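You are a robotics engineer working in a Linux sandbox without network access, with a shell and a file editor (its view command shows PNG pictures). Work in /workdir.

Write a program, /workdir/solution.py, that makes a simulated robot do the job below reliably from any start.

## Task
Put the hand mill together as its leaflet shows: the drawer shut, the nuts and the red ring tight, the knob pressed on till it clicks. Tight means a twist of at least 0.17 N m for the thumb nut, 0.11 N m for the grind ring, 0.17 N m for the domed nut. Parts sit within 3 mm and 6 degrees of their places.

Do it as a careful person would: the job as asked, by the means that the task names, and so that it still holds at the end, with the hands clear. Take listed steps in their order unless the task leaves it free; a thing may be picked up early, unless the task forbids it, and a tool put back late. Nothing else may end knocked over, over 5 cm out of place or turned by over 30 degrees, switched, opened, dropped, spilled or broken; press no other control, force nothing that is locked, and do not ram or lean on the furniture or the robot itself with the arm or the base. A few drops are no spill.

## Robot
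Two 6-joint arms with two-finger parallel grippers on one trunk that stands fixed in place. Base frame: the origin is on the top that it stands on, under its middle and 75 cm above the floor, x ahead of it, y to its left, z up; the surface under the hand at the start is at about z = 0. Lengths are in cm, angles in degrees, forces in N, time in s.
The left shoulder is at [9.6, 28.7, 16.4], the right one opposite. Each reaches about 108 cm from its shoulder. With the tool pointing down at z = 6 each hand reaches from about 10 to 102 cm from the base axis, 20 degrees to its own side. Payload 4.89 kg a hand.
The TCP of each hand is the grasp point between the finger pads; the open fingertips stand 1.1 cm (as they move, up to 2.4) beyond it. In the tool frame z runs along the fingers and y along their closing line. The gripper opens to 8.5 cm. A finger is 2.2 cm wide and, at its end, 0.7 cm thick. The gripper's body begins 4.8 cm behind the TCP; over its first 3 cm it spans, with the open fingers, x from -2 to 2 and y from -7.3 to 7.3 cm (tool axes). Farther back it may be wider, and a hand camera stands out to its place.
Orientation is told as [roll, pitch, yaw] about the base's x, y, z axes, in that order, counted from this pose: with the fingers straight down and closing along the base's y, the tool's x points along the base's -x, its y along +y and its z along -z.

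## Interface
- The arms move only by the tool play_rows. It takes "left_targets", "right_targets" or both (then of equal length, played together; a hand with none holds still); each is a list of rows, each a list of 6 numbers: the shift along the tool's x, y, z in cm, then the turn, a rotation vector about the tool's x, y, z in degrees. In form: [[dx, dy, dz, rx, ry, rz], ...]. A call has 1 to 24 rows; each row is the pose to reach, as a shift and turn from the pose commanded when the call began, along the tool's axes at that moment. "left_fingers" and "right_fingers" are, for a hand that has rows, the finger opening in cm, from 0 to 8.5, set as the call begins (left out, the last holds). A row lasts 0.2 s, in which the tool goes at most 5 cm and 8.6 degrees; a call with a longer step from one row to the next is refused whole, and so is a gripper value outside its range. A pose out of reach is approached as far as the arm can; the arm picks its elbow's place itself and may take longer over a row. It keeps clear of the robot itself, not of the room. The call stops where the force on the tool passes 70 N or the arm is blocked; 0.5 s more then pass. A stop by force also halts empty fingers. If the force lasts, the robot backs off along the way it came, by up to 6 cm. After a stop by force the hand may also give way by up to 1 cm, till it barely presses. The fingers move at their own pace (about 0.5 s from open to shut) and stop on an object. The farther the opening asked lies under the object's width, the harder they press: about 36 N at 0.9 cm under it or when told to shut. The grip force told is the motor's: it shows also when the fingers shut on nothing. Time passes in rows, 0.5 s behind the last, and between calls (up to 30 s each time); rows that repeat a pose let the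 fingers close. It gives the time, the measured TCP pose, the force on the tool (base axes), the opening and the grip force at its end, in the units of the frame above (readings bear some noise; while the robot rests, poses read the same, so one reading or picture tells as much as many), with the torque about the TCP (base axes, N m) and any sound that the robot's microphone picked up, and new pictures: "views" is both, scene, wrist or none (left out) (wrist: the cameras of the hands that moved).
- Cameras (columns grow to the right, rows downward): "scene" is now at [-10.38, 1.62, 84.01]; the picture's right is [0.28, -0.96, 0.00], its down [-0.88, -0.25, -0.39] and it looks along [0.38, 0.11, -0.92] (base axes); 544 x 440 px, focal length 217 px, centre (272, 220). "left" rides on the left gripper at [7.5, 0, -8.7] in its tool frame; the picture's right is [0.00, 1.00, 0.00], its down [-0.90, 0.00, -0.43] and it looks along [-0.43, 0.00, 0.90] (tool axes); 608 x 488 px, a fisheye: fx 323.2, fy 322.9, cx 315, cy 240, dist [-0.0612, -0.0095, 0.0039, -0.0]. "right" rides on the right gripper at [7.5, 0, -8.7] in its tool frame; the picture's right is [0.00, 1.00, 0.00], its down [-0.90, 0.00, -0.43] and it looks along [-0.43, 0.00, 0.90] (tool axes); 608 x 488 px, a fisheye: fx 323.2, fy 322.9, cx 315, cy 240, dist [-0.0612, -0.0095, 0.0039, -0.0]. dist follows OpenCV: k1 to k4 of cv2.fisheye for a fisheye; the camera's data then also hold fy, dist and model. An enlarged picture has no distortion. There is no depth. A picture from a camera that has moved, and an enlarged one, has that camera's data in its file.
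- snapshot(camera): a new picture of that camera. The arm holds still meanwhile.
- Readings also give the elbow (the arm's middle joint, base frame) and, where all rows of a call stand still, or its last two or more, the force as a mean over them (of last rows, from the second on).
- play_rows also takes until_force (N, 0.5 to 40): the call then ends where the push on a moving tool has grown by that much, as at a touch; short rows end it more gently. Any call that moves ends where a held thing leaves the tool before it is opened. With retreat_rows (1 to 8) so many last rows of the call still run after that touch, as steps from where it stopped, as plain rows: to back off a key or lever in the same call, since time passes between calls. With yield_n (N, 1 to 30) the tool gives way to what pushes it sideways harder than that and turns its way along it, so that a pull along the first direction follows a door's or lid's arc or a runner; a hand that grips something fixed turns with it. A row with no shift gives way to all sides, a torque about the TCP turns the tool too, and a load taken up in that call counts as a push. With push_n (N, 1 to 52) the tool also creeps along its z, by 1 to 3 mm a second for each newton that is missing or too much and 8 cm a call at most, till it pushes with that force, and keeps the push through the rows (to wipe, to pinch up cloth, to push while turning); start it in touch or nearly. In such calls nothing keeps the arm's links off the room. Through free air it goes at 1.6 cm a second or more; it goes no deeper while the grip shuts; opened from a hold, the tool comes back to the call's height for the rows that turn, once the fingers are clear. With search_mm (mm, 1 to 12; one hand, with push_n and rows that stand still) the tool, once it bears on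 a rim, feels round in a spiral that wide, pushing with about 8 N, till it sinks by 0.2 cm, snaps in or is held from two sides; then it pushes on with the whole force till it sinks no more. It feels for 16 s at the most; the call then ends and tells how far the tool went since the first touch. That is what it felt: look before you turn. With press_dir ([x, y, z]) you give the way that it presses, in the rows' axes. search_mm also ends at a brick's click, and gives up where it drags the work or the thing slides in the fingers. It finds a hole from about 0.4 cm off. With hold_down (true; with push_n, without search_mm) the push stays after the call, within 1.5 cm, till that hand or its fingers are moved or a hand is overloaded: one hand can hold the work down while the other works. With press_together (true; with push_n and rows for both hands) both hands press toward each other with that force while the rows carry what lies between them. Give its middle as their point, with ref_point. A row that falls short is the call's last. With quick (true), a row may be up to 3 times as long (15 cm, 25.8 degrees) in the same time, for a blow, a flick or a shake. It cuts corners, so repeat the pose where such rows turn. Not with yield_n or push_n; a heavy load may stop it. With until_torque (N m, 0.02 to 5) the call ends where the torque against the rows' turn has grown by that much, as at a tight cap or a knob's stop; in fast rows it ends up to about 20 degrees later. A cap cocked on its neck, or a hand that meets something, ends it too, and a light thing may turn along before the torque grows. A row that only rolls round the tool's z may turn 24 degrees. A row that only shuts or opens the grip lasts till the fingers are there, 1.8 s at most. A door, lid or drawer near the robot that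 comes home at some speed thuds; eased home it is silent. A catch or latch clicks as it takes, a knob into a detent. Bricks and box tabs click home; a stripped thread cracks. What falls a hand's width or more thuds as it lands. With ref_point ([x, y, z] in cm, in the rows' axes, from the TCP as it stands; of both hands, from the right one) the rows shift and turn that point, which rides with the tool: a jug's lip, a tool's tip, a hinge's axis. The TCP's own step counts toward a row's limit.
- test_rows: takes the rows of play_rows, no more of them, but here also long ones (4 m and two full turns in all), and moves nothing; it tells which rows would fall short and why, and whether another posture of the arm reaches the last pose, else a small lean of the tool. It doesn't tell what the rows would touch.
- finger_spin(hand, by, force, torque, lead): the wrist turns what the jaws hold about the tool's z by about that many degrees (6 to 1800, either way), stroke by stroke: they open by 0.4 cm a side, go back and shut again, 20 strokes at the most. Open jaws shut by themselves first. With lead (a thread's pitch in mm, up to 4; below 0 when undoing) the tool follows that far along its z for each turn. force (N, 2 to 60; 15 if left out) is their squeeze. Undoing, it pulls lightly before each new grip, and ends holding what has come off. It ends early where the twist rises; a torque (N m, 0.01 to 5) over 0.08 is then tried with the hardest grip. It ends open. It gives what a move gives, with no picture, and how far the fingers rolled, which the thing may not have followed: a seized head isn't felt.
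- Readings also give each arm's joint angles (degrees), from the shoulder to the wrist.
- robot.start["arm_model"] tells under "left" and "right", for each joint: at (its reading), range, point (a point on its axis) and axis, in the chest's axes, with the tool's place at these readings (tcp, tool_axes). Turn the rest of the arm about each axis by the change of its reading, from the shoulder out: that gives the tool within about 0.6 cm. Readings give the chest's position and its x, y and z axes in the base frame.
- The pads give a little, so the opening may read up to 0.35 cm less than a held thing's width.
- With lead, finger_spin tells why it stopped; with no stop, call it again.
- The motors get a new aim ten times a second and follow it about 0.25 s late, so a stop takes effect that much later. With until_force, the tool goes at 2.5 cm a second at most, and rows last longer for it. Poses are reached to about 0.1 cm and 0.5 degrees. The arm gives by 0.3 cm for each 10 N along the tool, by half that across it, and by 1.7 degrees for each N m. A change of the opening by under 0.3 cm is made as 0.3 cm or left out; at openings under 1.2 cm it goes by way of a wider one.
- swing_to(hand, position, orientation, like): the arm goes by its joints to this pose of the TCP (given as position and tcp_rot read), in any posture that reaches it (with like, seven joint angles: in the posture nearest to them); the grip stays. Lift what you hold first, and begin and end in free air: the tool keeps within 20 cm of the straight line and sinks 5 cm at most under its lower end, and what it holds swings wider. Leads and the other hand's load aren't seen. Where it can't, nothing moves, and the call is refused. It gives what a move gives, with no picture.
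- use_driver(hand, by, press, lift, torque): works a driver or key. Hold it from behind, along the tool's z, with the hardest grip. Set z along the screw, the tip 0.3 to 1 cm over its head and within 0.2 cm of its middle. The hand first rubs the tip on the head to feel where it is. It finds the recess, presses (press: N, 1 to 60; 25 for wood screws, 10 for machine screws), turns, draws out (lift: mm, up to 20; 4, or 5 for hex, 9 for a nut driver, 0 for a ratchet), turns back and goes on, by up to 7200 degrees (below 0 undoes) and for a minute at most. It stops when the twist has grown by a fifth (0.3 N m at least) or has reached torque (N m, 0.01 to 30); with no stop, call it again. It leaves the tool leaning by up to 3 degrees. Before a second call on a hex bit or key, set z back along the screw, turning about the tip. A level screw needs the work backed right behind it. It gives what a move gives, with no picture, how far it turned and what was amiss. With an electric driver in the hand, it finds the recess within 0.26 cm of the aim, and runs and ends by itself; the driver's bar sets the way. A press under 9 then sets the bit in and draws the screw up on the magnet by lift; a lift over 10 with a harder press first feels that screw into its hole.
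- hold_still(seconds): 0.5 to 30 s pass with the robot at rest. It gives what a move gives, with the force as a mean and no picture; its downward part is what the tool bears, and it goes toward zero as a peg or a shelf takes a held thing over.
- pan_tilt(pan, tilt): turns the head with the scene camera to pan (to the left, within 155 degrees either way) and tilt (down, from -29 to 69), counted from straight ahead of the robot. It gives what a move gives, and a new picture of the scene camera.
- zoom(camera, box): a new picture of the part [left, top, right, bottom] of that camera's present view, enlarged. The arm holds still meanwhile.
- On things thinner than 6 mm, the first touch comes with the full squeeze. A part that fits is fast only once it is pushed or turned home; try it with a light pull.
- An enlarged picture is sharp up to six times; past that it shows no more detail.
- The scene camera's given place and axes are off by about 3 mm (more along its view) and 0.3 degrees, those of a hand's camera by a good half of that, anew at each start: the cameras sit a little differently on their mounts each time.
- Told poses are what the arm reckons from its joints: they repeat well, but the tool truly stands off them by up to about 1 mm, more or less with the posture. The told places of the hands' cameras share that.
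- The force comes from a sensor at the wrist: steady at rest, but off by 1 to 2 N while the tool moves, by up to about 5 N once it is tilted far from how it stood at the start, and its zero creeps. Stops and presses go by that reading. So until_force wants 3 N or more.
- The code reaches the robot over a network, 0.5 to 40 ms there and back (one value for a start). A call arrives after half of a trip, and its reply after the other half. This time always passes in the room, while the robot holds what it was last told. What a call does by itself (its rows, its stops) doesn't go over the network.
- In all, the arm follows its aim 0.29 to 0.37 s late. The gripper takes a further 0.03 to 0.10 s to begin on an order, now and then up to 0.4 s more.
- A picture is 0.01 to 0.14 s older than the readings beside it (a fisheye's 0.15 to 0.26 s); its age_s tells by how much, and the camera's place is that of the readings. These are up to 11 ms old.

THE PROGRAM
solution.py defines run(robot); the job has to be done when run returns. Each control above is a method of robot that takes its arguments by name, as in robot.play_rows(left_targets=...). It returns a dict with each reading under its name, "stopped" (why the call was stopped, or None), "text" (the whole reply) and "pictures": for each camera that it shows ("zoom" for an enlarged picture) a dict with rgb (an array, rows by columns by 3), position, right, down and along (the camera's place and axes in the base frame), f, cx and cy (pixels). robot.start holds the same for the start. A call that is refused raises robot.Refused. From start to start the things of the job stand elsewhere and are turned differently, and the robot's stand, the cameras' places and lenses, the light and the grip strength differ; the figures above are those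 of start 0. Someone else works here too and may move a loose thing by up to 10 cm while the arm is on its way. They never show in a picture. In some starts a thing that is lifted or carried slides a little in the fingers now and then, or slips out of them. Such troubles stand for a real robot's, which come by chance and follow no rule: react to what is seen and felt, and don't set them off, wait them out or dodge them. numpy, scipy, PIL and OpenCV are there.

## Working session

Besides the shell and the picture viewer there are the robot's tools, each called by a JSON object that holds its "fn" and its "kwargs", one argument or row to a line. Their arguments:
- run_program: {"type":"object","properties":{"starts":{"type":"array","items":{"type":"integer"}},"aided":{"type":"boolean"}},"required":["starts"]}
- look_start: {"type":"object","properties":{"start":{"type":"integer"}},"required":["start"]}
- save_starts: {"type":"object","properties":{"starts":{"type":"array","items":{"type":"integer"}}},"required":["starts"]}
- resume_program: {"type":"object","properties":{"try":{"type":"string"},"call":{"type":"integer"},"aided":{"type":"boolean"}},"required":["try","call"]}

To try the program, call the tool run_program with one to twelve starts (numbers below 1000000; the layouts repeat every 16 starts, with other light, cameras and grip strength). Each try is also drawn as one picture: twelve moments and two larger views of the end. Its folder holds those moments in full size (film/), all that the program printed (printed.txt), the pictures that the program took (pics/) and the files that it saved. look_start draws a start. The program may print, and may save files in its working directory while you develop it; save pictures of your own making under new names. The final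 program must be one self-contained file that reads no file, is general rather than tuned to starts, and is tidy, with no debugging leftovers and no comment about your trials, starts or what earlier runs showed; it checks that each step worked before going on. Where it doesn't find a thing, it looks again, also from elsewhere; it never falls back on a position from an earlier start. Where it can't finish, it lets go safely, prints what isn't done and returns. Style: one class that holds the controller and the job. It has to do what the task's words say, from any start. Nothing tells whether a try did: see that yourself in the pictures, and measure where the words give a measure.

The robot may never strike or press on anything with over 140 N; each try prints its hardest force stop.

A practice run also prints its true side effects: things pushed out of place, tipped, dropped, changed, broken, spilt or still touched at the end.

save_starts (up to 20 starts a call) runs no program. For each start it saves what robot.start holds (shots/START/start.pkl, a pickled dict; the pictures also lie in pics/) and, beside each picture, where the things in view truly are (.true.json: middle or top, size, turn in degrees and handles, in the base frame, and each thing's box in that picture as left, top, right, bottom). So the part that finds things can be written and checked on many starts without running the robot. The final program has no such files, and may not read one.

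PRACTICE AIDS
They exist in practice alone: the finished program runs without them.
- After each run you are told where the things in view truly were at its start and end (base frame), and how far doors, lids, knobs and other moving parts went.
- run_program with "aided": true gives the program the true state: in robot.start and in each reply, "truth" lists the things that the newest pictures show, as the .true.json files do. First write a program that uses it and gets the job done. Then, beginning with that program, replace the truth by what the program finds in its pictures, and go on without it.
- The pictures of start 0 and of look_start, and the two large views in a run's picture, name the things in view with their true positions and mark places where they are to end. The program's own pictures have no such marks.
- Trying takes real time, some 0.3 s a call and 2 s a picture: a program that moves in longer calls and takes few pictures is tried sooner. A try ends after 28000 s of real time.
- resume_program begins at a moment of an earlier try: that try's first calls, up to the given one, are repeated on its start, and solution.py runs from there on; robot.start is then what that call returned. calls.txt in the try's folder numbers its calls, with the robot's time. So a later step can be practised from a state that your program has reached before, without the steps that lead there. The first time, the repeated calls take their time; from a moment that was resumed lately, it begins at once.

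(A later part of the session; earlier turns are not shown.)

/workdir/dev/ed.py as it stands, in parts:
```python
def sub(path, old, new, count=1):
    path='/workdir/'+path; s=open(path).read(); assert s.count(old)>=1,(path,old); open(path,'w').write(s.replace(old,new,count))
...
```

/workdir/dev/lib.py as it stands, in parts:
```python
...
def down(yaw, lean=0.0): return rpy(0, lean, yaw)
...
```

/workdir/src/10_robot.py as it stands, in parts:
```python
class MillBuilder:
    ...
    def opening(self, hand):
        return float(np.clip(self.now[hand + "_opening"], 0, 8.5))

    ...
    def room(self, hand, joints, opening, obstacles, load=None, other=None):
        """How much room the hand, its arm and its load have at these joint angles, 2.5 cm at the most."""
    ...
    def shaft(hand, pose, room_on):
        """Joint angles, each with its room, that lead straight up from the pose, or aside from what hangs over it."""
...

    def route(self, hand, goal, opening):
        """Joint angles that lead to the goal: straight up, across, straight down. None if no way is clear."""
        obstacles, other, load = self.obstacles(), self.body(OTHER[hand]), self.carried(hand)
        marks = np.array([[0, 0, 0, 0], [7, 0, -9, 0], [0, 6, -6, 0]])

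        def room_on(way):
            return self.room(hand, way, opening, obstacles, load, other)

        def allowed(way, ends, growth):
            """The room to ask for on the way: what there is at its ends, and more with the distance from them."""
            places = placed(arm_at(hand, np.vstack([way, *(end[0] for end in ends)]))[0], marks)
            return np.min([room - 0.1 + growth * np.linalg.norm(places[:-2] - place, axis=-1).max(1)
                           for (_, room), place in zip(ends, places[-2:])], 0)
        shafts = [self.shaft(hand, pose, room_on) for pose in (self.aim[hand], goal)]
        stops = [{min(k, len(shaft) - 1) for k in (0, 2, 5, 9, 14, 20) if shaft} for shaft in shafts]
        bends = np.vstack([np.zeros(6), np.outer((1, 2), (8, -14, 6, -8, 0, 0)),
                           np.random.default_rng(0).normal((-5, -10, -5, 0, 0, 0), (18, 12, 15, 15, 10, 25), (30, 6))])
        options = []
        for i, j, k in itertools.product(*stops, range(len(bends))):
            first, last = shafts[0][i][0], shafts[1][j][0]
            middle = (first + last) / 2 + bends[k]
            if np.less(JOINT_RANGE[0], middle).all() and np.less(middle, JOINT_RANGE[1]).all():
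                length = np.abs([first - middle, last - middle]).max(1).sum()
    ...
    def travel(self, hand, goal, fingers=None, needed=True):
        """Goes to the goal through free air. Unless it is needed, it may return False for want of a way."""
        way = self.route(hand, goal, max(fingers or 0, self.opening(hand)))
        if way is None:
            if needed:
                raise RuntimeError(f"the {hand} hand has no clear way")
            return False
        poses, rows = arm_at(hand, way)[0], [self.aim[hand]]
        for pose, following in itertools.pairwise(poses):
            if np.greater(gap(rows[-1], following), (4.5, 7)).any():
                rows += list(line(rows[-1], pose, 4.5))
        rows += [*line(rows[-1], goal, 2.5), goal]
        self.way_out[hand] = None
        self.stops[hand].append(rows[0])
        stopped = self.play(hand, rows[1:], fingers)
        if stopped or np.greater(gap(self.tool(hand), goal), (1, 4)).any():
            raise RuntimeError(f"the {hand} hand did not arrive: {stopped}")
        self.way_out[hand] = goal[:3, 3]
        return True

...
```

```bash
cd /workdir; cat src/20_fit.py; cat src/25_find.py
```

```text
    # ---------------------------------------------------------------- pictures
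    def view_of(self, camera, shot):
        axes = Rotation.from_matrix(np.column_stack([shot["right"], shot["down"], shot["along"]])).as_matrix()
        told = frame(shot["position"], axes)
        view = Record(camera=camera, rgb=shot["rgb"], told=told, pose=told @ self.mount[camera], dist=shot.get("dist"),
                      f=np.array([shot["f"], shot.get("fy", shot["f"])]), centre=np.array([shot["cx"], shot["cy"]]),
                      layers={}, tool=told @ inverse(HAND_CAMERA))
        balls = np.vstack([self.body("left"), self.body("right"), BASES, MAST[:4]])
        rays = balls[:, :3] - told[:3, 3]
        lengths = np.linalg.norm(rays, axis=1)
        corners = sight(view, np.multiply(shot["rgb"].shape[1::-1], [[0], [0.5], [1]]))
        spans = np.degrees(np.arcsin(np.minimum((balls[:, 3] + 0.3) / lengths, 1)))
        field = angle(corners, corners[1]).max() + 5
        view.balls = balls[(lengths > balls[:, 3] + 2.2) & (angle(rays, corners[1]) < field + spans)]
        view.held = {thing.name: (thing.form, self.tool(hand) @ thing.grip, 0.15)
                     for hand, thing in self.load.items() if thing}
        view.grey = self.table_colour(view)
        return view

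    def table_colour(self, view):
        """The table's grey as this camera gives it, taken anew from each picture that shows much of the table."""
        points = grid_round((30, 8), (20, 34), 1.5)
        points = points[self.in_sight(view, points, [])]
        if len(points) > 350:
            colours = sample(view.rgb, project(view, points)[None])[0] + 1.0
            tints = np.diff(np.log(colours))
            alike = (np.abs(tints - tints[::10, None]) < 0.08).all(-1)
            self.grey[view.camera] = np.median(colours[alike[alike.sum(1).argmax()]], 0)
        return self.grey[view.camera]

    def picture(self, camera, points=None):
        """A new picture: the whole view, or enlarged round these points."""
        if points is None:
            return self.view_of(camera, self.call("snapshot", camera=camera)["pictures"][camera])
        lens = self.lens[camera]
        if camera in HANDS:
            lens.pose = self.tool(camera) @ HAND_CAMERA @ self.mount[camera]
        pixels, size = project(lens, points), np.array(lens.rgb.shape[1::-1])
        half = np.clip(np.ptp(pixels, axis=0).max() * 0.55 + 12, 45, 210)
        middle = np.clip((pixels.min(0) + pixels.max(0)) / 2, half, size - half)
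        box = [int(edge) for edge in (*(middle - half), *(middle + half))]
        return self.view_of(camera, self.call("zoom", camera=camera, box=box)["pictures"]["zoom"])

    def screens(self, *without):
        """The things that may hide others, as posed shapes."""
        return [(thing.form, thing.pose, 0.2 if name == "leaflet" else -0.12) for name, thing in self.things.items()
                if name not in without and thing.grip is None]

    @staticmethod
    def layer(view, level):
        """The picture halved level times and smoothed, with the table's grey as its unit."""
        if level not in view.layers:
            image = view.rgb.astype(np.float32)
            for _ in range(level):
                image = cv2.resize(image, None, fx=0.5, fy=0.5, interpolation=cv2.INTER_AREA)
            view.layers[level] = cv2.GaussianBlur(image, (0, 0), 0.8) / view.grey.astype(np.float32)
        return view.layers[level]

    @staticmethod
    def unscreened(eye, points, balls, screens):
        """Which points have none of these balls and posed shapes between them and the eye."""
        middle = points.mean(0)
        size = np.linalg.norm(points - middle, axis=1).max()
        seen = ~behind(balls[covers(balls, middle[None], eye, size + 0.1)[0]], points, eye, 0.1)
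        for form, pose, margin in screens:
            near = seen & behind(np.append(carry(pose, form.middle), form.size)[None], points, eye, max(margin, 0))
            if near.any():
                seen[near] = ~hidden(form, pose, points[near], eye, margin)
        return seen

    def in_sight(self, view, points, screens):
        """Which points the picture shows."""
        eye, pixels = view.pose[:3, 3], project(view, points)
        seen = ((pixels > 2) & (pixels < np.array(view.rgb.shape[1::-1]) - 2)).all(-1)
        seen &= unit(points - eye) @ view.pose[:3, 2] > 0.6
        if seen.any():
            seen[seen] = self.unscreened(eye, points[seen], view.balls, screens)
        return seen

    # ---------------------------------------------------------------- fitting shapes to edges
    def outline(self, form, pose, view, screens=()):
        """Points of the shape's edges that the view shows, and the step along the edge at each."""
        rows = form.edges
        toward = carry(inverse(pose), view.pose[:3, 3]) - rows[:, :3]
        one, two = dot(toward, rows[:, 6:9]) > 0, dot(toward, rows[:, 9:12]) > 0
        rows = rows[(one != two) | (one & (rows[:, 12] > 0))]
        points = carry(pose, rows[:, :3])
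        own = [(form, pose, -0.015)] * (len(form.solids) > 1)
        loads = [held for held in view.held.values() if held[0] is not form]
        seen = self.in_sight(view, points, [*own, *screens, *loads])
        return points[seen], rows[seen, 3:6] @ pose[:3, :3].T

    def edge_equations(self, form, pose, view, reach, screens, pivot):
        """For each edge point: how a shift and a turn of the shape move it across the edge in the picture,
        how far off the picture's edge lies (both in cm), how clear that edge is, and the length it stands for."""
        points, steps = self.outline(form, pose, view, screens)
        if len(points) < 4:
            return np.zeros((0, 6)), np.zeros(0), np.zeros(0), np.zeros(0)
        pixels = project(view, points)
        moves = np.stack([project(view, points + 0.01 * axis) - pixels for axis in (X, Y, Z)], -1) / 0.01
        along = np.einsum("nij,nj->ni", moves, steps)
        across = unit(along[:, ::-1] * [1, -1])
        slopes = np.einsum("ni,nij->nj", across, moves)
        scale = np.linalg.norm(slopes, axis=1) + 1e-6
        level = int(np.clip(np.log2(reach * np.median(scale) / 4), 0, 3))
        span = max(reach * np.median(scale) / 2 ** level, 2.0)
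        offsets = np.arange(-np.ceil(span) - 2, np.ceil(span) + 2.1, 0.5)
        lines = pixels[:, None] / 2 ** level + offsets[:, None] * across[:, None]
        side = 1.5 * across[:, None, ::-1] * [1, -1]
        values = sum(sample(self.layer(view, level), lines + k * side) for k in (-1, 0, 1)) / 3
        strength = np.linalg.norm(values[:, 3:] - values[:, :-3], axis=-1)
        before, here, after = strength[:, :-2], strength[:, 1:-1], strength[:, 2:]
        places = offsets[1:-4] + 0.75 + 0.25 * (after - before) / np.maximum(2 * here - before - after, 1e-6)
        contrast = here / (values[:, 2:-3].mean(-1) + 0.3)
        clear = (here >= before) * (here > after) * contrast ** 2 / (contrast ** 2 + 0.08 ** 2)
        merit = clear * np.sqrt(contrast) * np.exp(-np.minimum(places / span, 9) ** 2)
        best = np.arange(len(points)), merit.argmax(1)
        slopes /= scale[:, None]
        return (np.hstack([slopes, np.radians(np.cross(points - pivot, slopes))]),
                np.clip(places[best], -99, 99) * 2 ** level / scale, clear[best], np.linalg.norm(along, axis=1) / scale)

    def fit(self, form, pose, views, give, reaches, screens=(), axes=np.eye(3), about=(0, 0, 0), mount_give=0.0):
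        """Draws the pose to the edges in the views. give: how freely it may shift along the axes and turn about
        them, round its point about; mount_give: the same for the camera on its mount.
        Returns the pose and the share of its edges that are seen there."""
        basis, mount = np.kron(np.eye(2), axes) * give, np.eye(6) * mount_give
        total, share = np.zeros(12), 0.0
        for reach in reaches:
            parts, pivot = [], carry(pose, about)
            for view in views:
                slopes, *rest = self.edge_equations(form, pose, view, reach, screens, pivot)
                lever = np.radians(np.cross(pivot - view.pose[:3, 3], slopes[:, :3]))
                camera = -np.hstack([slopes[:, :3], slopes[:, 3:] + lever]) @ np.kron(np.eye(2), view.pose[:3, :3])
                parts.append([np.hstack([slopes @ basis, camera @ mount]), *rest])
            slopes, gaps, clear, lengths = (np.concatenate(p) for p in zip(*parts))
            if len(gaps) < 8:
                return pose, 0.0
            step = np.zeros(12)
            for width in (1.0, 0.5, 0.3):
                near = 1 / (1 + ((gaps - slopes @ step) / (width * reach)) ** 2) ** 2
                weights = clear * near * np.sqrt(lengths) / (0.5 * reach) ** 2
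                step = np.linalg.solve((slopes.T * weights) @ slopes + np.eye(12), slopes.T @ (weights * gaps) - total)
            share = (clear * lengths) @ (np.abs(gaps - slopes @ step) < 0.6 * reach) / lengths.sum()
            total += step
            move, slip = basis @ step[:6], mount @ step[6:]
            pose = shifted(turned(pose, move[3:], pivot), move[:3])
            for view in views:
                view.pose = view.pose @ frame(slip[:3], slip[3:])
        return pose, share

    # ---------------------------------------------------------------- close looks
    def vantage(self, points, near, without=(), others=(), hands=HANDS):
        """A hand and a pose from which its camera sees the points well, and not as the other views do; or None."""
        target, obstacles = (points.min(0) + points.max(0)) / 2, self.obstacles()
        options, points = [], thinned(points, 30)[0]
        for hand in hands:
            poses, costs = [], []
            for yaw, lean, more in itertools.product(range(0, 360, 20), (0, -14, 14, -28), (0, 5, 11, 19)):
                poses.append(looking_at(target, near + more, yaw, lean))
                way = target - carry(poses[-1], HAND_CAMERA[:3, 3])
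                alike = sum(max(42 - angle(way, target - view.pose[:3, 3]), 0) / 10 for view in others)
                costs.append(more / 12 + abs(lean) / 40 + 0.3 * self.is_parked(hand) + crossing(hand, target) + alike)
            joints = joints_for(hand, poses)
            costs += np.abs(joints - self.joints(hand)).max(1) / 250 + strain(joints) + self.whim(len(poses))
            options += [(cost, hand, pose, row) for cost, pose, row in zip(costs, poses, joints) if np.isfinite(cost)]
        best, lowest = None, np.inf
        for cost, hand, pose, joints in sorted(options, key=lambda option: option[0]):
            if cost >= lowest:
                break
            other = self.parked[OTHER[hand]].balls
            if self.room(hand, joints[None], 8.5, obstacles, None, other)[0] > 1.5:
                balls = np.vstack([arm_at(hand, joints)[1], other, BASES, MAST[:4]])
                eye = carry(pose, HAND_CAMERA[:3, 3])
                cost += 5 * (1 - self.unscreened(eye, points, balls, self.screens(*without)).mean())
                if cost < lowest:
                    best, lowest = (hand, pose), cost
        return best

    def look(self, points, near, without=(), others=(), hands=HANDS):
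        """An enlarged picture of the points by one of the hands, or None if neither gets there."""
        while hands and (found := self.vantage(points, near, without, others, hands)):
            hand, pose = found
            self.park(OTHER[hand])
            if self.travel(hand, pose, needed=False):
                if self.opening(hand) < 8:
                    self.set_fingers(hand, 8.5)
                return self.picture(hand, points)
            hands = set(hands) - {hand}
        return None

    def calibrate(self, hand):
        """Finds how the hand's camera sits on its mount, and the case's pose, from views all round the case."""
        case, views = self.things["case"], []
        self.park(OTHER[hand])
        for yaw, lean in ((-140, -18), (-70, 5), (0, -25), (70, 0), (140, -18)):
            for far, less, turn in itertools.product((24, 31, 38), (1, 0.4, -0.3), (0, 20, -20)):
                pose = looking_at(carry(case.pose, DECK * Z), far, yaw + turn + 10 * self.whim(), lean * less)
                room = self.room(hand, joints_for(hand, [pose]), 8.5, self.obstacles(), None, self.body(OTHER[hand]))[0]
                if room > 1.5 and self.travel(hand, pose, 8.5, needed=False):
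                    views.append(self.picture(hand, carry(case.pose, case.form.corners)))
                    break
        if len(views) < 3:
            raise RuntimeError(f"the {hand} hand does not get round the case")
        views = self.fit_case(views, 0.25)
        self.mount[hand] = inverse(views[0].told) @ views[0].pose

    def fit_case(self, views, mount_give):
        """Corrects the case's pose, however it is turned, from several close views. Returns the views, their
        camera moved on its mount as far as the give allows."""
        case, give, screens = self.things["case"], (1, 1, 0.03, 0.05, 0.05, 3), self.screens("case", *self.fitted())
        poses, fits = [case.pose @ frame(turn=yaw * Z) for yaw in range(-44, 45, 4)], []
        rough, = self.likeliest(case.form, poses, views, screens, 0.2, grid_round((0, 0), 3, 0.3))
        for quarter in (0, 90 * np.sign(turn_of(case.pose @ inverse(rough))[2] + 0.1)):
            copies, pose = [Record(**vars(view)) for view in views], rough @ frame(turn=quarter * Z)
            for reaches in ((1.2, 0.9, 0.7, 0.6, 0.5), (0.5, 0.4, 0.3, 0.2, 0.15, 0.1, 0.08, 0.06)):
                pose, share = self.fit(case.form, flat(pose), copies, give, reaches, screens, mount_give=mount_give)
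            fits.append((self.agreement(case.form, pose, copies, screens, 0)[0], share, pose, copies))
        self.say("quarters", np.array([one[:2] for one in fits]).T.flatten())
        _, share, pose, views = max(fits, key=lambda one: one[0])
        self.trace("calibrated", case, views, pose, share)
        if share < 0.42:
            raise RuntimeError("the case is not where it seemed to be")
        self.move_case(pose)
        return views

    def openness(self, pose):
        """Above 0 if the case, taken at this pose, shows its opening where it should: two jambs, and no wall's foot."""
        lines = [(np.linspace((x, -5.41, 2.2), (x, -5.41, 4.2), 20), X) for x in (-4.63, 4.63)]
        lines.append((np.linspace((-4, -5.41, FLOOR), (4, -5.41, FLOOR), 20), Z))
        view = self.look(carry(pose, np.vstack([points for points, _ in lines])), 24)
        if view is None:
            return 0.0

        def brightness(points):
            return np.log(sample(view.rgb, project(view, carry(pose, points))[None]).mean() + 2)
        steps = [abs(brightness(points + 0.22 * way) - brightness(points - 0.22 * way)) for points, way in lines]
        self.trace("openness " + str(np.array(steps)), self.things["case"], [view], pose, 0)
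        return (steps[0] + steps[1]) / 2 - steps[2]
< truncated lines 239-258 >
...cv2.GaussianBlur(np.log(view.rgb.mean(-1, dtype=np.float32) + 2), (0, 0), max(window / 70, 0.7))
            specks = cv2.morphologyEx(fine, cv2.MORPH_TOPHAT, np.ones((window // 6 * 2 + 1,) * 2))
            specks = cv2.GaussianBlur(np.clip(specks - 0.05, 0, 0.4), (0, 0), window / 14)[::2, ::2]
            marks = {"steel": ramp(specks, 0, 0.08), "ivory": ramp(specks, 0, 0.08),
                     "white": ramp(change[..., 2], 0.1, 0.4), "black": ramp(-change.mean(-1), 0.05, 0.25)}
            maps = [np.exp(-0.5 * (((colours - row[:3]) / row[3:]) ** 2).sum(-1)) * marks.get(paint, 1)
                    for paint, row in PAINTS.items()]
            view.layers["paints"] = np.array([cv2.GaussianBlur(one, (0, 0), 0.8) for one in maps], np.float16)
        return view.layers["paints"]

    def open_map(self, view, name, top):
        """Which pixels of the halved picture show neither the robot nor a known thing, but for the top searched."""
        size = self.paint_maps(view).shape[:0:-1]
        pixels = np.stack(np.meshgrid(*(np.arange(3, 2 * length, 6) for length in size)), -1)
        points, eye = at_height(view, pixels, 0).reshape(-1, 3), view.pose[:3, 3]
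        if "robot" not in view.layers:
            view.layers["robot"] = ~behind(view.balls, points, eye, 0.3) & (unit(points - eye) @ view.pose[:3, 2] > 0.6)
        if top == "case":
            points = at_height(view, pixels, DECK).reshape(-1, 3)
        screens = [(form, pose, 0.5) for form, pose, _ in [*self.screens(name, top), *view.held.values()]]
        shown = view.layers["robot"] & self.unscreened(eye, points, view.balls[:0], screens)
        return np.pad(cv2.resize(shown.reshape(pixels.shape[:2]).astype(np.uint8), size), 1)

    def resemblance(self, probes, poses, views, masks, picks=slice(None)):
        """For each pose: how much better the colours suit the thing on it than round it."""
        points, normals, paints, on = (rows[picks] for rows in vars(probes).values())
        sums = np.zeros((2, len(poses), len(points)))
        for view, mask in zip(views, masks):
            toward = view.pose[:3, 3] - poses[:, :3, 3]
            near = np.flatnonzero(unit(toward) @ view.pose[:3, 2] < -0.4)
            turns, toward = poses[near, :3, :3], toward[near]
            pixels = project(view, points @ turns.transpose(0, 2, 1) + poses[near, None, :3, 3]) / 2
            u, v = np.clip(pixels + 1, 0, np.array(mask.shape[::-1]) - 1).astype(int).transpose(2, 0, 1)
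            sharp = np.minimum(view.f[0] / np.linalg.norm(toward, axis=1, keepdims=True) / 8, 1)
            weights = mask[v, u] * ramp((unit(toward)[:, None] @ turns)[:, 0] @ normals.T, -0.1, 0.3) * sharp
            sums[0, near] += weights * np.pad(self.paint_maps(view), ((0, 0), (1, 1), (1, 1)))[paints, v, u]
            sums[1, near] += weights
        inside, outside = (sums[0][:, part].sum(1) / (sums[1][:, part].sum(1) + 0.2 * part.sum() + 1e-6)
                           for part in (on, ~on))
        return inside - outside

    def support(self, points, top, margin=0.0):
        """The height of what these points lie over: the board or the case, grown by the margin, or else the table."""
        if top not in self.things:
            return np.zeros(np.shape(points)[:-1])
        local = carry(inverse(self.things[top].pose), points)
        return TOPS[top] * (np.abs(local[..., :2]) < SHAPES[top].corners.max(0)[:2] + margin).all(-1)

    def likelihood(self, places):
        """Places behind the leaflets' row or toward the neighbour's work count for less."""
        if "leaflet" not in self.things:
            return 1.0
        return 0.55 ** np.add(places[:, 0] > self.foot() + 1, places[:, 1] < self.right_edge, dtype=float)

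    def guesses(self, name, views, places, top):
        """The poses on these places that suit the colours best, with their scores."""
        kind = kind_of(name)
        tilt, size = tilts_of(kind)[0], SHAPES[kind].size
        probes, masks = probes_of(kind, tilt), [self.open_map(view, name, top) for view in views]
        places = places + np.outer(self.support(places, top) * (size < 8), Z)
        places = places[self.unscreened(1000 * Z, places + 0.5 * Z, MAST[:1], self.screens(name))]
        yaws = [0] if kind == "leaflet" or kind in BANDS and not any(tilt) else range(0, 360, 12)

        def lying(yaw):
            return resting(kind, tilt, yaw) + np.pad(places[:, :, None], ((0, 0), (0, 1), (3, 0)))
        radii = np.linalg.norm(carry(resting(kind, tilt), probes.points)[:, :2], axis=1)
        rough = self.resemblance(probes, lying(0), views, masks, np.argsort(radii + 99 * ~probes.on)[:8])
        places = places[np.argsort(-rough * self.likelihood(places))[:4000 // len(yaws) + 500]]
        poses = np.vstack([lying(yaw) for yaw in yaws])
        middles, found = np.tile(places, (len(yaws), 1)), []
        scores = self.resemblance(probes, poses, views, masks) * self.likelihood(middles)
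        while len(found) < 8 and scores.max() > max([0.03, *(0.3 * score for score, _ in found)]):
            best = scores.argmax()
            found.append((scores[best], poses[best]))
            scores[np.linalg.norm(middles - middles[best], axis=1) < size + 0.5] = 0
        return found

    def agreement(self, form, pose, views, screens, blur, shifts=np.zeros((1, 3))):
        """For each shift of the pose: how much of the shape's outline runs along edges in the views."""
        total = np.zeros(len(shifts))
        for view in views:
            points, steps = self.outline(form, pose, view, screens)
            if len(points) < 4:
                continue
            pixels = project(view, points)
            moves = (project(view, points + 0.01 * np.eye(3)[:, None]) - pixels) / 0.01
            scale = np.linalg.norm(moves) / (2 * len(points)) ** 0.5
            level = int(scale > 25)
            key = "edges", level, max(round(blur * scale / 2 ** level), 0.6)
            if key not in view.layers:
                image = self.layer(view, level)
                slope = cv2.Sobel(image, -1, 1, 0) + 1j * cv2.Sobel(image, -1, 0, 1)
                slope /= image.mean(-1, keepdims=True) + 0.3
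                grain = (slope ** 2).sum(-1) / ((np.abs(slope) ** 2).sum(-1) + 0.2 ** 2)
                view.layers[key] = cv2.GaussianBlur(np.dstack([grain.real, grain.imag]), (0, 0), key[2])
            along = (project(view, points + steps) - pixels) @ [1, 1j] / scale
            across = -along ** 2 / (np.abs(along) + 1e-9)
            grain = sample(view.layers[key], (pixels + np.tensordot(shifts, moves, 1)) / 2 ** level)
            total += grain[..., 0] @ across.real + grain[..., 1] @ across.imag - 0.15 * np.abs(along).sum()
        return total / len(views) / (2 * np.pi * form.size)

    def likeliest(self, form, poses, views, screens, blur, shifts=np.zeros((1, 3)), count=1):
        """Of these poses, each with any of the shifts, those whose outlines run best along the edges."""
        scores = np.array([self.agreement(form, pose, views, screens, blur, shifts) for pose in poses])
        return [shifted(poses[k], shifts[scores[k].argmax()]) for k in np.argsort(-scores.max(1))[:count]]

    def candidates(self, name, views, middles, span, top="board"):
        """Poses within the span of the middles where the thing may lie, the likeliest first."""
        kind, ranked = kind_of(name), []
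        form, middles = SHAPES[kind], np.array(middles)
        places = grid_round((middles.min(0) + middles.max(0)) / 2, np.ptp(middles, axis=0) / 2 + span,
                            np.clip(form.size / 5, 0.4, 1))
        reaches = np.multiply((1, 0.6, 0.4, 0.3), np.interp(form.size, (2.5, 4.5, 11), (0.7, 1.3, 2)))
        for score, pose in self.guesses(name, views, places, top):
            give = (1, 1, 0.02, 0.1, 0.1, 0 if kind in BANDS and form.size < 5 else 8)
            pose, share = self.fit(form, pose, views, give, reaches, self.screens(name), about=form.middle)
            ranked.append((share * score ** 0.5, pose))
        self.say("candidates", name, *[f"{show(pose)} {rank:.2f}" for rank, pose in sorted(ranked, key=lambda one: -one[0])[:4]])
        return [pose for _, pose in sorted(ranked, key=lambda one: -one[0])]

    def postures(self, kind, guess, top):
        """The ways in which a thing may lie at the guess, in groups of one tilt, and whether that tilt is loose."""
        place = carry(guess, SHAPES[kind].middle)
        if kind == "spindle" and tilt_of(guess) < 10:
            yield [guess], False
            return
        heights = {float(self.support(place, top, margin)) for margin in (-1.5, 1.0)}
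        for tilt, height in itertools.product(tilts_of(kind), heights):
            loose = any(tilt) if kind == "crank" else kind != "spindle" and np.linalg.norm(tilt) % 180 > 1
            groups = ([range(0, 360, 12 if loose else 360)] if kind in BANDS and kind != "spindle" else
                      yaw_of(guess) + np.add.outer(np.arange(0, 360, 90), (-5, -2, 0, 2, 5)))
            for yaws in groups:
                yield [resting(kind, tilt, yaw, (*place[:2], height)) for yaw in yaws], loose

    def tumbled(self, name, views, middle, span, *hints):
        """Poses of any tilt in which a part may lean on others, within the span of the middle, with their scores.
        They are drawn at random, bred by their colours, and then fitted to the edges."""
        form, probes, screens = SHAPES[kind_of(name)], probes_of(kind_of(name)), self.screens(name)
        masks = [self.open_map(view, name, "case") for view in views]
        centre = np.average(form.skin[:, :3], 0, form.skin[:, 6])

        def scored(places, turns):
            poses = np.tile(np.eye(4), (len(places), 1, 1))
            poses[:, :3, :3], poses[:, :3, 3] = turns.as_matrix(), places - turns.apply(centre)
            lowest = (poses[:, 2, :3] @ load_balls(kind_of(name))[:, :3].T).min(1) + poses[:, 2, 3]
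            astray = np.abs(lowest - np.clip(lowest, 0, 2 + 1.5 * self.support(places, "case", form.size)))
            return poses, self.resemblance(probes, poses, views, masks) - astray / 10
        places, turns = middle + self.random.uniform(-1, 1, (20000, 3)) * span, Rotation.random(20000, self.random)
        best = np.argsort(-scored(places, turns)[1])
        best = best[np.sort(np.unique((places[best] / np.max(span) * 5).round(), axis=0, return_index=True)[1])[:100]]
        for scatter in np.geomspace(1, 0.15, 9):
            parents = np.repeat(best, 24)
            steps = self.random.normal(0, scatter, (len(parents), 6)) * (np.arange(len(parents)) % 24 > 0)[:, None]
            places = places[parents] + 1.3 * steps[:, :3]
            turns = Rotation.from_rotvec(0.5 * steps[:, 3:]) * turns[parents]
            poses, scores = scored(places, turns)
            best = scores.reshape(-1, 24).argmax(1) + np.arange(0, len(parents), 24)
        starts, found = [*hints, *poses[best[np.argsort(-scores[best])[:70]]]], []
        reaches = np.geomspace(min(form.size / 6, 1.2), 0.07, 6)
        for stage in range(5):
            for pose in starts:
                pose, share = self.fit(form, pose, views, (1, 1, 1, 15, 15, 15), reaches, screens, about=centre)
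                if carry(pose, form.corners)[:, 2].min() > -0.4:
                    found.append((self.agreement(form, pose, views, screens, 0)[0] * share / 0.55, pose))
            found.sort(key=lambda one: -one[0])
            if stage % 2:
                changes = [frame(centre, turn) for turn in Rotation.create_group("O").as_matrix()]
            else:
                changes = [frame(centre + 0.6 * reaches[0] * step[:3], 12 * step[3:])
                           for step in self.random.normal(size=(20, 6))]
            starts = [pose @ change @ frame(-centre) for _, pose in found[:2] for change in changes]
        return found[:10]

    def propped(self, name, pose):
        """Whether a round part lies on a side that it can rest on, or has a known thing to lean on."""
        kind = kind_of(name)
        return (any(abs(tilt_of(pose) - side) < 8 for side in sides_of(kind))
                or self.obstacles([name]).query(carry(pose, SHAPES[kind].cloud))[0].min() < 0.45)

    def lacks_bore(self, pose, view):
        """Whether the view is bright where it should look into the dark bore in a part's underside."""
        slant = angle(-pose[:3, 2], view.pose[:3, 3] - pose[:3, 3])
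        return 20 < slant < 60 and sample(self.layer(view, 0), project(view, pose[None, None, :3, 3])).mean() > 0.6

    def recognise(self, name, views, guess):
        """How the thing near the guess lies, from close views: its pose, how well edges and colours bear
        that out, and its lead over any other way to lie."""
        kind, screens, found = kind_of(name), self.screens(name), []
        form, top = SHAPES[kind], "case" if guess[2, 3] > DECK / 2 else "board"
        for poses, loose in self.postures(kind, guess, top):
            shifts = np.vstack([grid_round((0, 0), 1.2 + form.size / 9, 0.1) + up * Z for up in (0, 0.2)[:1 + loose]])
            spin = 0 if kind in BANDS and not loose else 5
            give = (0.3, 0.3, 0.3, 10, 10, spin) if loose else (0.3, 0.3, 0.02, 0.1, 0.1, spin)
            for pose in self.likeliest(form, poses, views, screens, 0.04, shifts, 3 if len(poses) > 5 else 1):
                pose, _ = self.fit(form, pose, views, give, (0.15, 0.1, 0.1, 0.07, 0.06), screens, about=form.middle)
                score = self.agreement(form, pose, views, screens, 0)[0] * (0.88 if loose or tilt_of(pose) > 5 else 1)
                if loose and kind in BANDS and not self.propped(name, pose):
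                    score *= 0.75
                if kind in ("dome", "knob") and any(self.lacks_bore(pose, view) for view in views):
                    score *= 0.6
                if not (loose and kind in BANDS and abs(wrap(tilt_of(pose), 180)) < 12):
                    found.append((score, tidied(kind, pose)))
        if self.failures and form.size > 3 and max(score for score, _ in found) < 0.8 * CLARITY[name]:
            found += [(score, tidied(kind, pose))
                      for score, pose in self.tumbled(name, views, carry(guess, form.middle), form.size / 2, guess)]
        score, pose = max(found, key=lambda one: one[0])
        axis = 0 if kind in ("drawer", "crank") else 2
        rivals = [other for other, rival in found if angle(rival[:3, axis], pose[:3, axis]) > 20]
        probes = probes_of(kind, max(tilts_of(kind), key=lambda tilt: frame(turn=tilt)[2, :3] @ pose[2, :3]))
        colour = self.resemblance(probes, pose[None], views, [self.open_map(view, name, top) for view in views])[0]
        if kind == "spindle" and tilt_of(pose) < 10:
            colour = 0.4
        return Record(pose=pose, credit=score / CLARITY[name] * max(colour, 0) ** 0.25,
                      score=score / CLARITY[name], colour=colour,  # dev
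                      lead=1 - max(rivals, default=0) / max(score, 0.01))
```

```bash
cd /workdir; sed -n 1,60p src/05_things.py; cat /tmp/r162.py; cat /tmp/r169.py; cat dev/off.py | head -120; cat dev/ed.py
```

```text
# ------------------------------------------------------------------ the things
# Each part's origin is the middle of its underside. The case opens toward its -y, its posts stand on its x axis.
POST, CRANK_ARM, BOARD_TOP = 5.3, 7.5, 1.4
FLOOR, BUSHING, DECK, POST_TOP, POST_TIP, SPINDLE_TIP = 0.98, 6.4, 7.2, 11.8, 13.72, 18.2
TOPS = {"board": BOARD_TOP, "case": DECK}
SPINDLE_STAND = frame((8.0, 5.5, 0.4))
SHAPES = {
    "case": shape(
        block("walnut", (-6.4, 6.4), (-6.4, 6.4), (0, FLOOR)),
        block("walnut", (-5.4, -4.63), (-5.4, 5.4), (FLOOR, 6.2)),
        block("walnut", (4.63, 5.4), (-5.4, 5.4), (FLOOR, 6.2)),
        block("walnut", (-4.63, 4.63), (4.63, 5.4), (FLOOR, 6.2)),
        block("walnut", (-4.63, 4.63), (-5.4, -4.63), (4.9, 6.2)),
        block("walnut", (-6.4, 6.4), (-6.4, 6.4), (6.2, DECK), [(0, 0, 2.24)]),
        *(lathe("brass", [(DECK, 0.6), (POST_TOP, 0.6)], at=(x, 0, 0)) for x in (-POST, POST)),
        *(lathe("steel", [(POST_TOP, 0.29), (13.6, 0.29), (POST_TIP, 0.2)], at=(x, 0, 0)) for x in (-POST, POST))),
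    "drawer": seamless(shape(
        block("beech", (-4.13, 4.13), (-4.27, 4.5), (0, 0.42)),
        block("beech", (-4.51, -4.13), (-4.27, 4.85), (0, 3.42)),
        block("beech", (4.13, 4.51), (-4.27, 4.85), (0, 3.42)),
        block("beech", (-4.13, 4.13), (4.5, 4.85), (0, 3.42)),
        block("beech", (-4.51, 4.51), (-4.85, -4.27), (0, 3.78)),
        lathe("brass", [(4.85, 0.24), (5.9, 0.24)], at=(0, 0, 2.02), turn=90 * X),
        lathe("brass", [(5.9, 0.79), (6.65, 0.79)], at=(0, 0, 2.02), turn=90 * X))),
    "spindle": shape(
        lathe("steel", [(0, 0.42), (0.1, 0.5), (1.0, 0.5)]),
        lathe("steel", [(1.0, 0.8), (1.2, 0.8)]),
        lathe("steel", [(1.2, 0.5), (10.9, 0.5)]),
        block("steel", (-0.35, 0.35), (-0.35, 0.35), (10.9, 11.6)),
        lathe("steel", [(11.6, 0.29), (12.65, 0.29), (12.8, 0.2)])),
    "cone": shape(lathe("ivory", [(0, 1.37), (0.86, 1.29), (1.8, 0.86)], (0.62, 0.53))),
    "burr": shape(lathe("black", [(0, 2.08), (1.8, 2.08)], (1.585, 1.69))),
    "hopper": shape(
        lathe("copper", [(0, 2.45), (1.0, 2.45)], (2.15, 0)),
        lathe("copper", [(1.0, 2.4), (3.2, 3.88), (4.2, 3.88)], (0, 3.7))),
    "bridge": shape(
        block("black", (-6.3, 6.3), (-1.2, 1.2), (0, 0.79), [(-POST, 0, 0.355), (POST, 0, 0.355), (0, 0, 0.53)]),
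        lathe("steel", [(0.79, 0.825), (1.8, 0.825)], (0, 0.53))),
    "nut": shape(
        lathe("brass", [(0, 0.7), (0.42, 0.7)], (0.39, 0)),
        lathe("brass", [(0.42, 1.06), (1.4, 1.06)], (0, 0.33))),
    "ring": shape(lathe("red", [(0, 1.675), (1.4, 1.675)], (1.01, 0.55))),
    "spring": shape(lathe("steel", [(0, 0.71), (1.1, 0.71)], (0.57, 0.57))),
    "collar": shape(lathe("white", [(0, 1.1), (0.82, 1.1)], (0.55, 0.55))),
    "crank": shape(
        lathe("black", [(0, 1.0), (0.78, 1.0)]),
        block("black", (0.8, 7.0), (-0.58, 0.58), (0, 0.78)),
        lathe("black", [(0, 0.8), (0.78, 0.8)], at=(CRANK_ARM, 0, 0)),
        lathe("steel", [(0.78, 0.3), (2.1, 0.3), (2.2, 0.22)], at=(CRANK_ARM, 0, 0)),
        block("black", (-0.374, 0.374), (-0.374, 0.374), (0, 0.78))),
    "dome": shape(
        lathe("steel", [(0, 0.7), (0.47, 0.7)], (0.39, 0)),
        lathe("steel", [(0.47, 1.17), (1.32, 1.17), (1.55, 0.75), (1.7, 0.25)])),
    "knob": shape(lathe("walnut", [(0, 0.9), (1.5, 1.32), (2.45, 1.36), (2.8, 0.9), (3.0, 0.3)], (0.38, 0))),
    "board": shape(
        block("beech", (-10.75, 10.75), (-8.5, 8.5), (0, BOARD_TOP)),
        *(lathe("beech", [(BOARD_TOP, r), (2.1, r)], at=(x, y, 0))
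          for x, y, r in ((-2.7, 5.5, 0.45), (2.7, 5.5, 0.42), (-8.05, -6.0, 0.28)))),
    "leaflet": shape(block("paper", (-15.25, 15.25), (-21, 21), (0, 0.1))),
}
exec(open('/workdir/dev/off.py').read())
b,m=mocked('063_start162/state_16.pkl',2)
d=pickle.load(open(sorted(glob.glob('runs/063_start162/dbg/*judge_dome.pkl'))[-4],'rb')); P=d['found'].pose; print(show(P))
t=b.things['dome']=new_thing('dome',P); B=b.things['board'].pose; print(show(B),carry(inverse(B),carry(P,t.form.middle)), show(b.things['case'].pose))
obs=b.obstacles(); n=0; best=[]
for g in grips_of('dome'):
    poses=P@likenesses('dome')@g.pose; poses=poses[poses[:,2,2]<-0.3]
    if not len(poses): continue
    for h in HANDS:
        shut=frame((0,0,fingertip(g.width)-fingertip(g.width+.7)))
        r=b.room(h,joints_for(h,poses@shut),g.width+.7,obs,None,b.parked[OTHER[h]].balls)
        best.append((r.max(),h,g.lean,g.cost,g.width,poses[r.argmax()][:3,2]))
for x in sorted(best,key=lambda x:-x[0])[:12]: print(x)
exec(open('/workdir/dev/off.py').read())
b,m=mocked('063_start169/state_3.pkl',9)
print({n:show(t.pose) for n,t in b.things.items()})
p=b.plan_drawer(b.things['drawer']); print(show(p.take))
b.park('left'); m.log.clear()
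print(show(b.aim['right']),b.joints('right'))
b.travel('right',shifted(p.take,6.5*Z),p.opening)
case=cKDTree(carry(b.things['case'].pose,b.things['case'].form.cloud))
for k,(h,P,o) in enumerate(m.log):
    j=joints_for(h,[P])[0]; _,arm=arm_at(h,j); g=placed(P,gripper_balls(round(p.opening,1))); g8=placed(P,gripper_balls(8.5))
    f=lambda B:(case.query(B[:,:3])[0]-B[:,3]).min()
    print(k+1,P[:3,3],j.round(),'arm %.1f grip %.1f open %.1f'%(f(arm),f(g),f(g8)))
"""offline access to the program's code"""
import glob,sys; sys.path.insert(0,'/workdir/dev')
exec("".join(open(f).read() for f in sorted(glob.glob('/workdir/src/[0-8]*.py')))+open('/workdir/dev/tail.py').read())
from sheet import sheet
def blank(cls=None):
    b=object.__new__(cls or Dev); b.things={}; b.load=dict.fromkeys(HANDS); b.walls=np.zeros((0,3)); b.clutter=np.zeros((0,3)); b.mount={c:np.eye(4) for c in (*HANDS,'scene')}; b.now={"time_s":0}; b.failures=0; b.random=np.random.default_rng(0); return b
b=blank()
def drawn(view,items,gain=1.25,r=18):
    im=(255*np.clip(view.rgb/255*gain,0,1)**.8).astype(np.uint8)
    for form,pose in items:
        for u,v in project(view,b.outline(form,pose,view)[0])-.5: cv2.circle(im,(int(u*16),int(v*16)),r,(0,255,0),-1,cv2.LINE_AA,4)
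    return im
def mocked(path,start):
    from mock import Mock
    m=Mock(globals(),start); b=Dev(m); d=pickle.load(open('/workdir/runs/'+path,'rb'))
    for h in HANDS: m.put(h,d['aim'][h])
    b.now=m.reply(); b.restore(path); b.keep=b.trace=b.save=lambda *a,**k:None
    return b,m
def sub(path, old, new, count=1):
    path='/workdir/'+path; s=open(path).read(); assert s.count(old)>=1,(path,old); open(path,'w').write(s.replace(old,new,count))
def cut(path, start, end, new):
    path='/workdir/'+path; s=open(path).read(); a=s.index(start); b=s.index(end,a) if end else len(s); open(path,'w').write(s[:a]+new+s[b:])
```

```bash
cd /workdir; cat > /tmp/p1.py <<'EOF'
import sys; sys.path.insert(0,'/workdir/dev')
from ed import *
sub('src/10_robot.py','''    def route(self, hand, goal, opening):
        """Joint angles that lead to the goal: straight up, across, straight down. None if no way is clear."""''',
'''    def route(self, hand, goal, opening):
        """Joint angles that lead to the goal: straight up, across, straight down. None if no way is clear.
        The fingers take up the opening on the way."""''')
sub('src/10_robot.py','''        def room_on(way):
            return self.room(hand, way, opening, obstacles, load, other)
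''','''        def room_on(way, openings=frozenset([opening, self.opening(hand)])):
            return np.min([self.room(hand, way, width, obstacles, load, other) for width in openings], 0)
''')
sub('src/10_robot.py','''        shafts = [self.shaft(hand, pose, room_on) for pose in (self.aim[hand], goal)]
''','''        shafts = self.shaft(hand, self.aim[hand], room_on), self.shaft(hand, goal, lambda way: room_on(way, [opening]))
''')
sub('src/10_robot.py','''self.route(hand, goal, max(fingers or 0, self.opening(hand)))''','''self.route(hand, goal, self.opening(hand) if fingers is None else fingers)''')
EOF
python /tmp/p1.py; time python /tmp/r169.py 2>&1 | tail -32 | cut -c1-150; grep -n "def flat" -A6 src/00_head.py; grep -n "def move_case" -A14 src/*.py; grep -n "def brief" -A10 dev/tail.py
```

```text
{'case': '[31.63 11.09 -0.01 y-93.4 t0.1]', 'board': '[22.92 -13.20 0.00 y-77.7 t0.0]', 'leaflet': '[63.49 11.29 13.19 y0.5 t60.1]', 'spindle': '[29.9
[25.94 21.85 5.07 y-165.9 t179.9]
[46.28 -28.60 44.86 y180.0 t180.0] [  0.02 -10.01  84.    73.96  90.03   0.05]
1 [ 47.47 -25.14  43.47] [ 5. -7. 84. 77. 90.  4.] arm 31.6 grip 43.1 open 41.6
2 [ 48.28 -21.42  41.98] [ 9. -5. 84. 79. 90.  7.] arm 32.5 grip 40.0 open 38.6
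3 [ 48.68 -17.46  40.37] [14. -2. 84. 82. 90. 11.] arm 33.5 grip 36.6 open 35.4
4 [ 48.63 -13.33  38.65] [19.  1. 83. 84. 90. 15.] arm 34.5 grip 33.1 open 32.1
5 [ 48.43 -11.21  37.76] [21.  2. 83. 85. 90. 16.] arm 35.1 grip 31.2 open 30.4
6 [48.1  -9.08 36.84] [24.  4. 83. 87. 90. 18.] arm 35.7 grip 29.4 open 28.7
7 [47.66 -6.92 35.89] [26.  5. 83. 88. 90. 20.] arm 36.3 grip 27.5 open 27.0
8 [47.08 -4.76 34.92] [28.  6. 83. 89. 90. 22.] arm 36.8 grip 25.6 open 25.3
9 [46.38 -2.6  33.92] [31.  8. 83. 91. 90. 24.] arm 35.1 grip 23.7 open 23.7
10 [45.55 -0.45 32.91] [33.  9. 83. 92. 90. 25.] arm 33.5 grip 21.9 open 22.1
11 [44.59  1.69 31.87] [35. 10. 83. 93. 90. 27.] arm 31.9 grip 20.1 open 20.6
12 [43.5  3.8 30.8] [38. 12. 83. 94. 90. 29.] arm 30.3 grip 18.3 open 19.3
13 [42.29  5.88 29.72] [40. 13. 83. 96. 90. 31.] arm 28.8 grip 16.7 open 18.1
14 [40.94  7.92 28.61] [42. 14. 83. 97. 90. 33.] arm 27.4 grip 15.2 open 16.1
15 [39.48  9.91 27.49] [45. 16. 82. 98. 90. 34.] arm 26.1 grip 13.8 open 14.0
16 [37.88 11.84 26.34] [47. 17. 82. 99. 90. 36.] arm 24.6 grip 11.8 open 12.2
17 [36.17 13.72 25.17] [ 49.  18.  82. 101.  90.  38.] arm 22.9 grip 9.6 open 10.7
18 [34.34 15.52 23.99] [ 52.  20.  82. 102.  90.  40.] arm 21.4 grip 7.9 open 9.7
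19 [32.4  17.24 22.79] [ 54.  21.  82. 103.  90.  42.] arm 20.1 grip 6.6 open 8.8
20 [30.35 18.87 21.56] [ 56.  23.  82. 105.  90.  43.] arm 19.0 grip 5.6 open 6.9
21 [28.19 20.41 20.33] [ 59.  24.  82. 106.  90.  45.] arm 18.3 grip 5.7 open 5.8
22 [25.94 21.85 17.57] [ 61.  26.  83. 109.  90.  47.] arm 16.4 grip 6.5 open 4.8
23 [25.94 21.85 13.07] [ 61.  28.  87. 115.  90.  47.] arm 12.4 grip 4.4 open 3.4
24 [25.94 21.85 11.57] [ 61.  29.  88. 117.  90.  47.] arm 11.1 grip 3.3 open 2.9
25 [25.94 21.85 11.57] [ 61.  29.  88. 117.  90.  47.] arm 11.1 grip 3.3 open 2.9
74:def flat(pose, height=0.0):
75-    """The pose set level at this height."""
76-    return frame((*pose[:2, 3], height), yaw_of(pose) * Z)
77-
78-
79-def angle(a, b):
80-    return np.degrees(np.arccos(np.clip(dot(unit(a), unit(b)), -1, 1)))
src/20_fit.py:243:    def move_case(self, pose):
src/20_fit.py-244-        """Notes the case's pose, and with it those of the parts on it."""
src/20_fit.py-245-        change = pose @ inverse(self.things["case"].pose)
src/20_fit.py-246-        for name in ("case", *self.fitted()):
src/20_fit.py-247-            self.things[name].pose = change @ self.things[name].pose
src/20_fit.py-248-
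25:    def brief(self, h, tag=""):
26-        r = self.now
27-        extra = [l for l in r["text"].split("\n") if not l.startswith(("left_", "right_", "chest", "head", "time_s")) and "joints allow" not in l]
28-        self.say(tag, r[h + "_position"], r[h + "_tcp_rot"], "F", r[h + "_ft_force"], "T", r[h + "_ft_torque"], "o", r[h + "_opening"], r[h + "_grasp_force"], *extra)
29-    def draw(self, view, items, tag):
30-        im = (255 * np.clip(view.rgb / 255 * 1.2, 0, 1) ** .8).astype(np.uint8)
31-        for form, pose, screens in items:
32-            P, _ = self.outline(form, pose, view, screens)
33-            for u, v in project(view, P) - .5: cv2.circle(im, (int(u * 16), int(v * 16)), 18, (0, 255, 0), -1, cv2.LINE_AA, 4)
34-        self.shots += 1; os.makedirs("dbg", exist_ok=True)
35-        cv2.imwrite(f"dbg/{self.shots:03d}_{self.count}_{tag.replace(' ', '_')}.jpg", im[:, :, ::-1])
real	0m3.213s
user	0m3.342s
sys	0m0.146s
```

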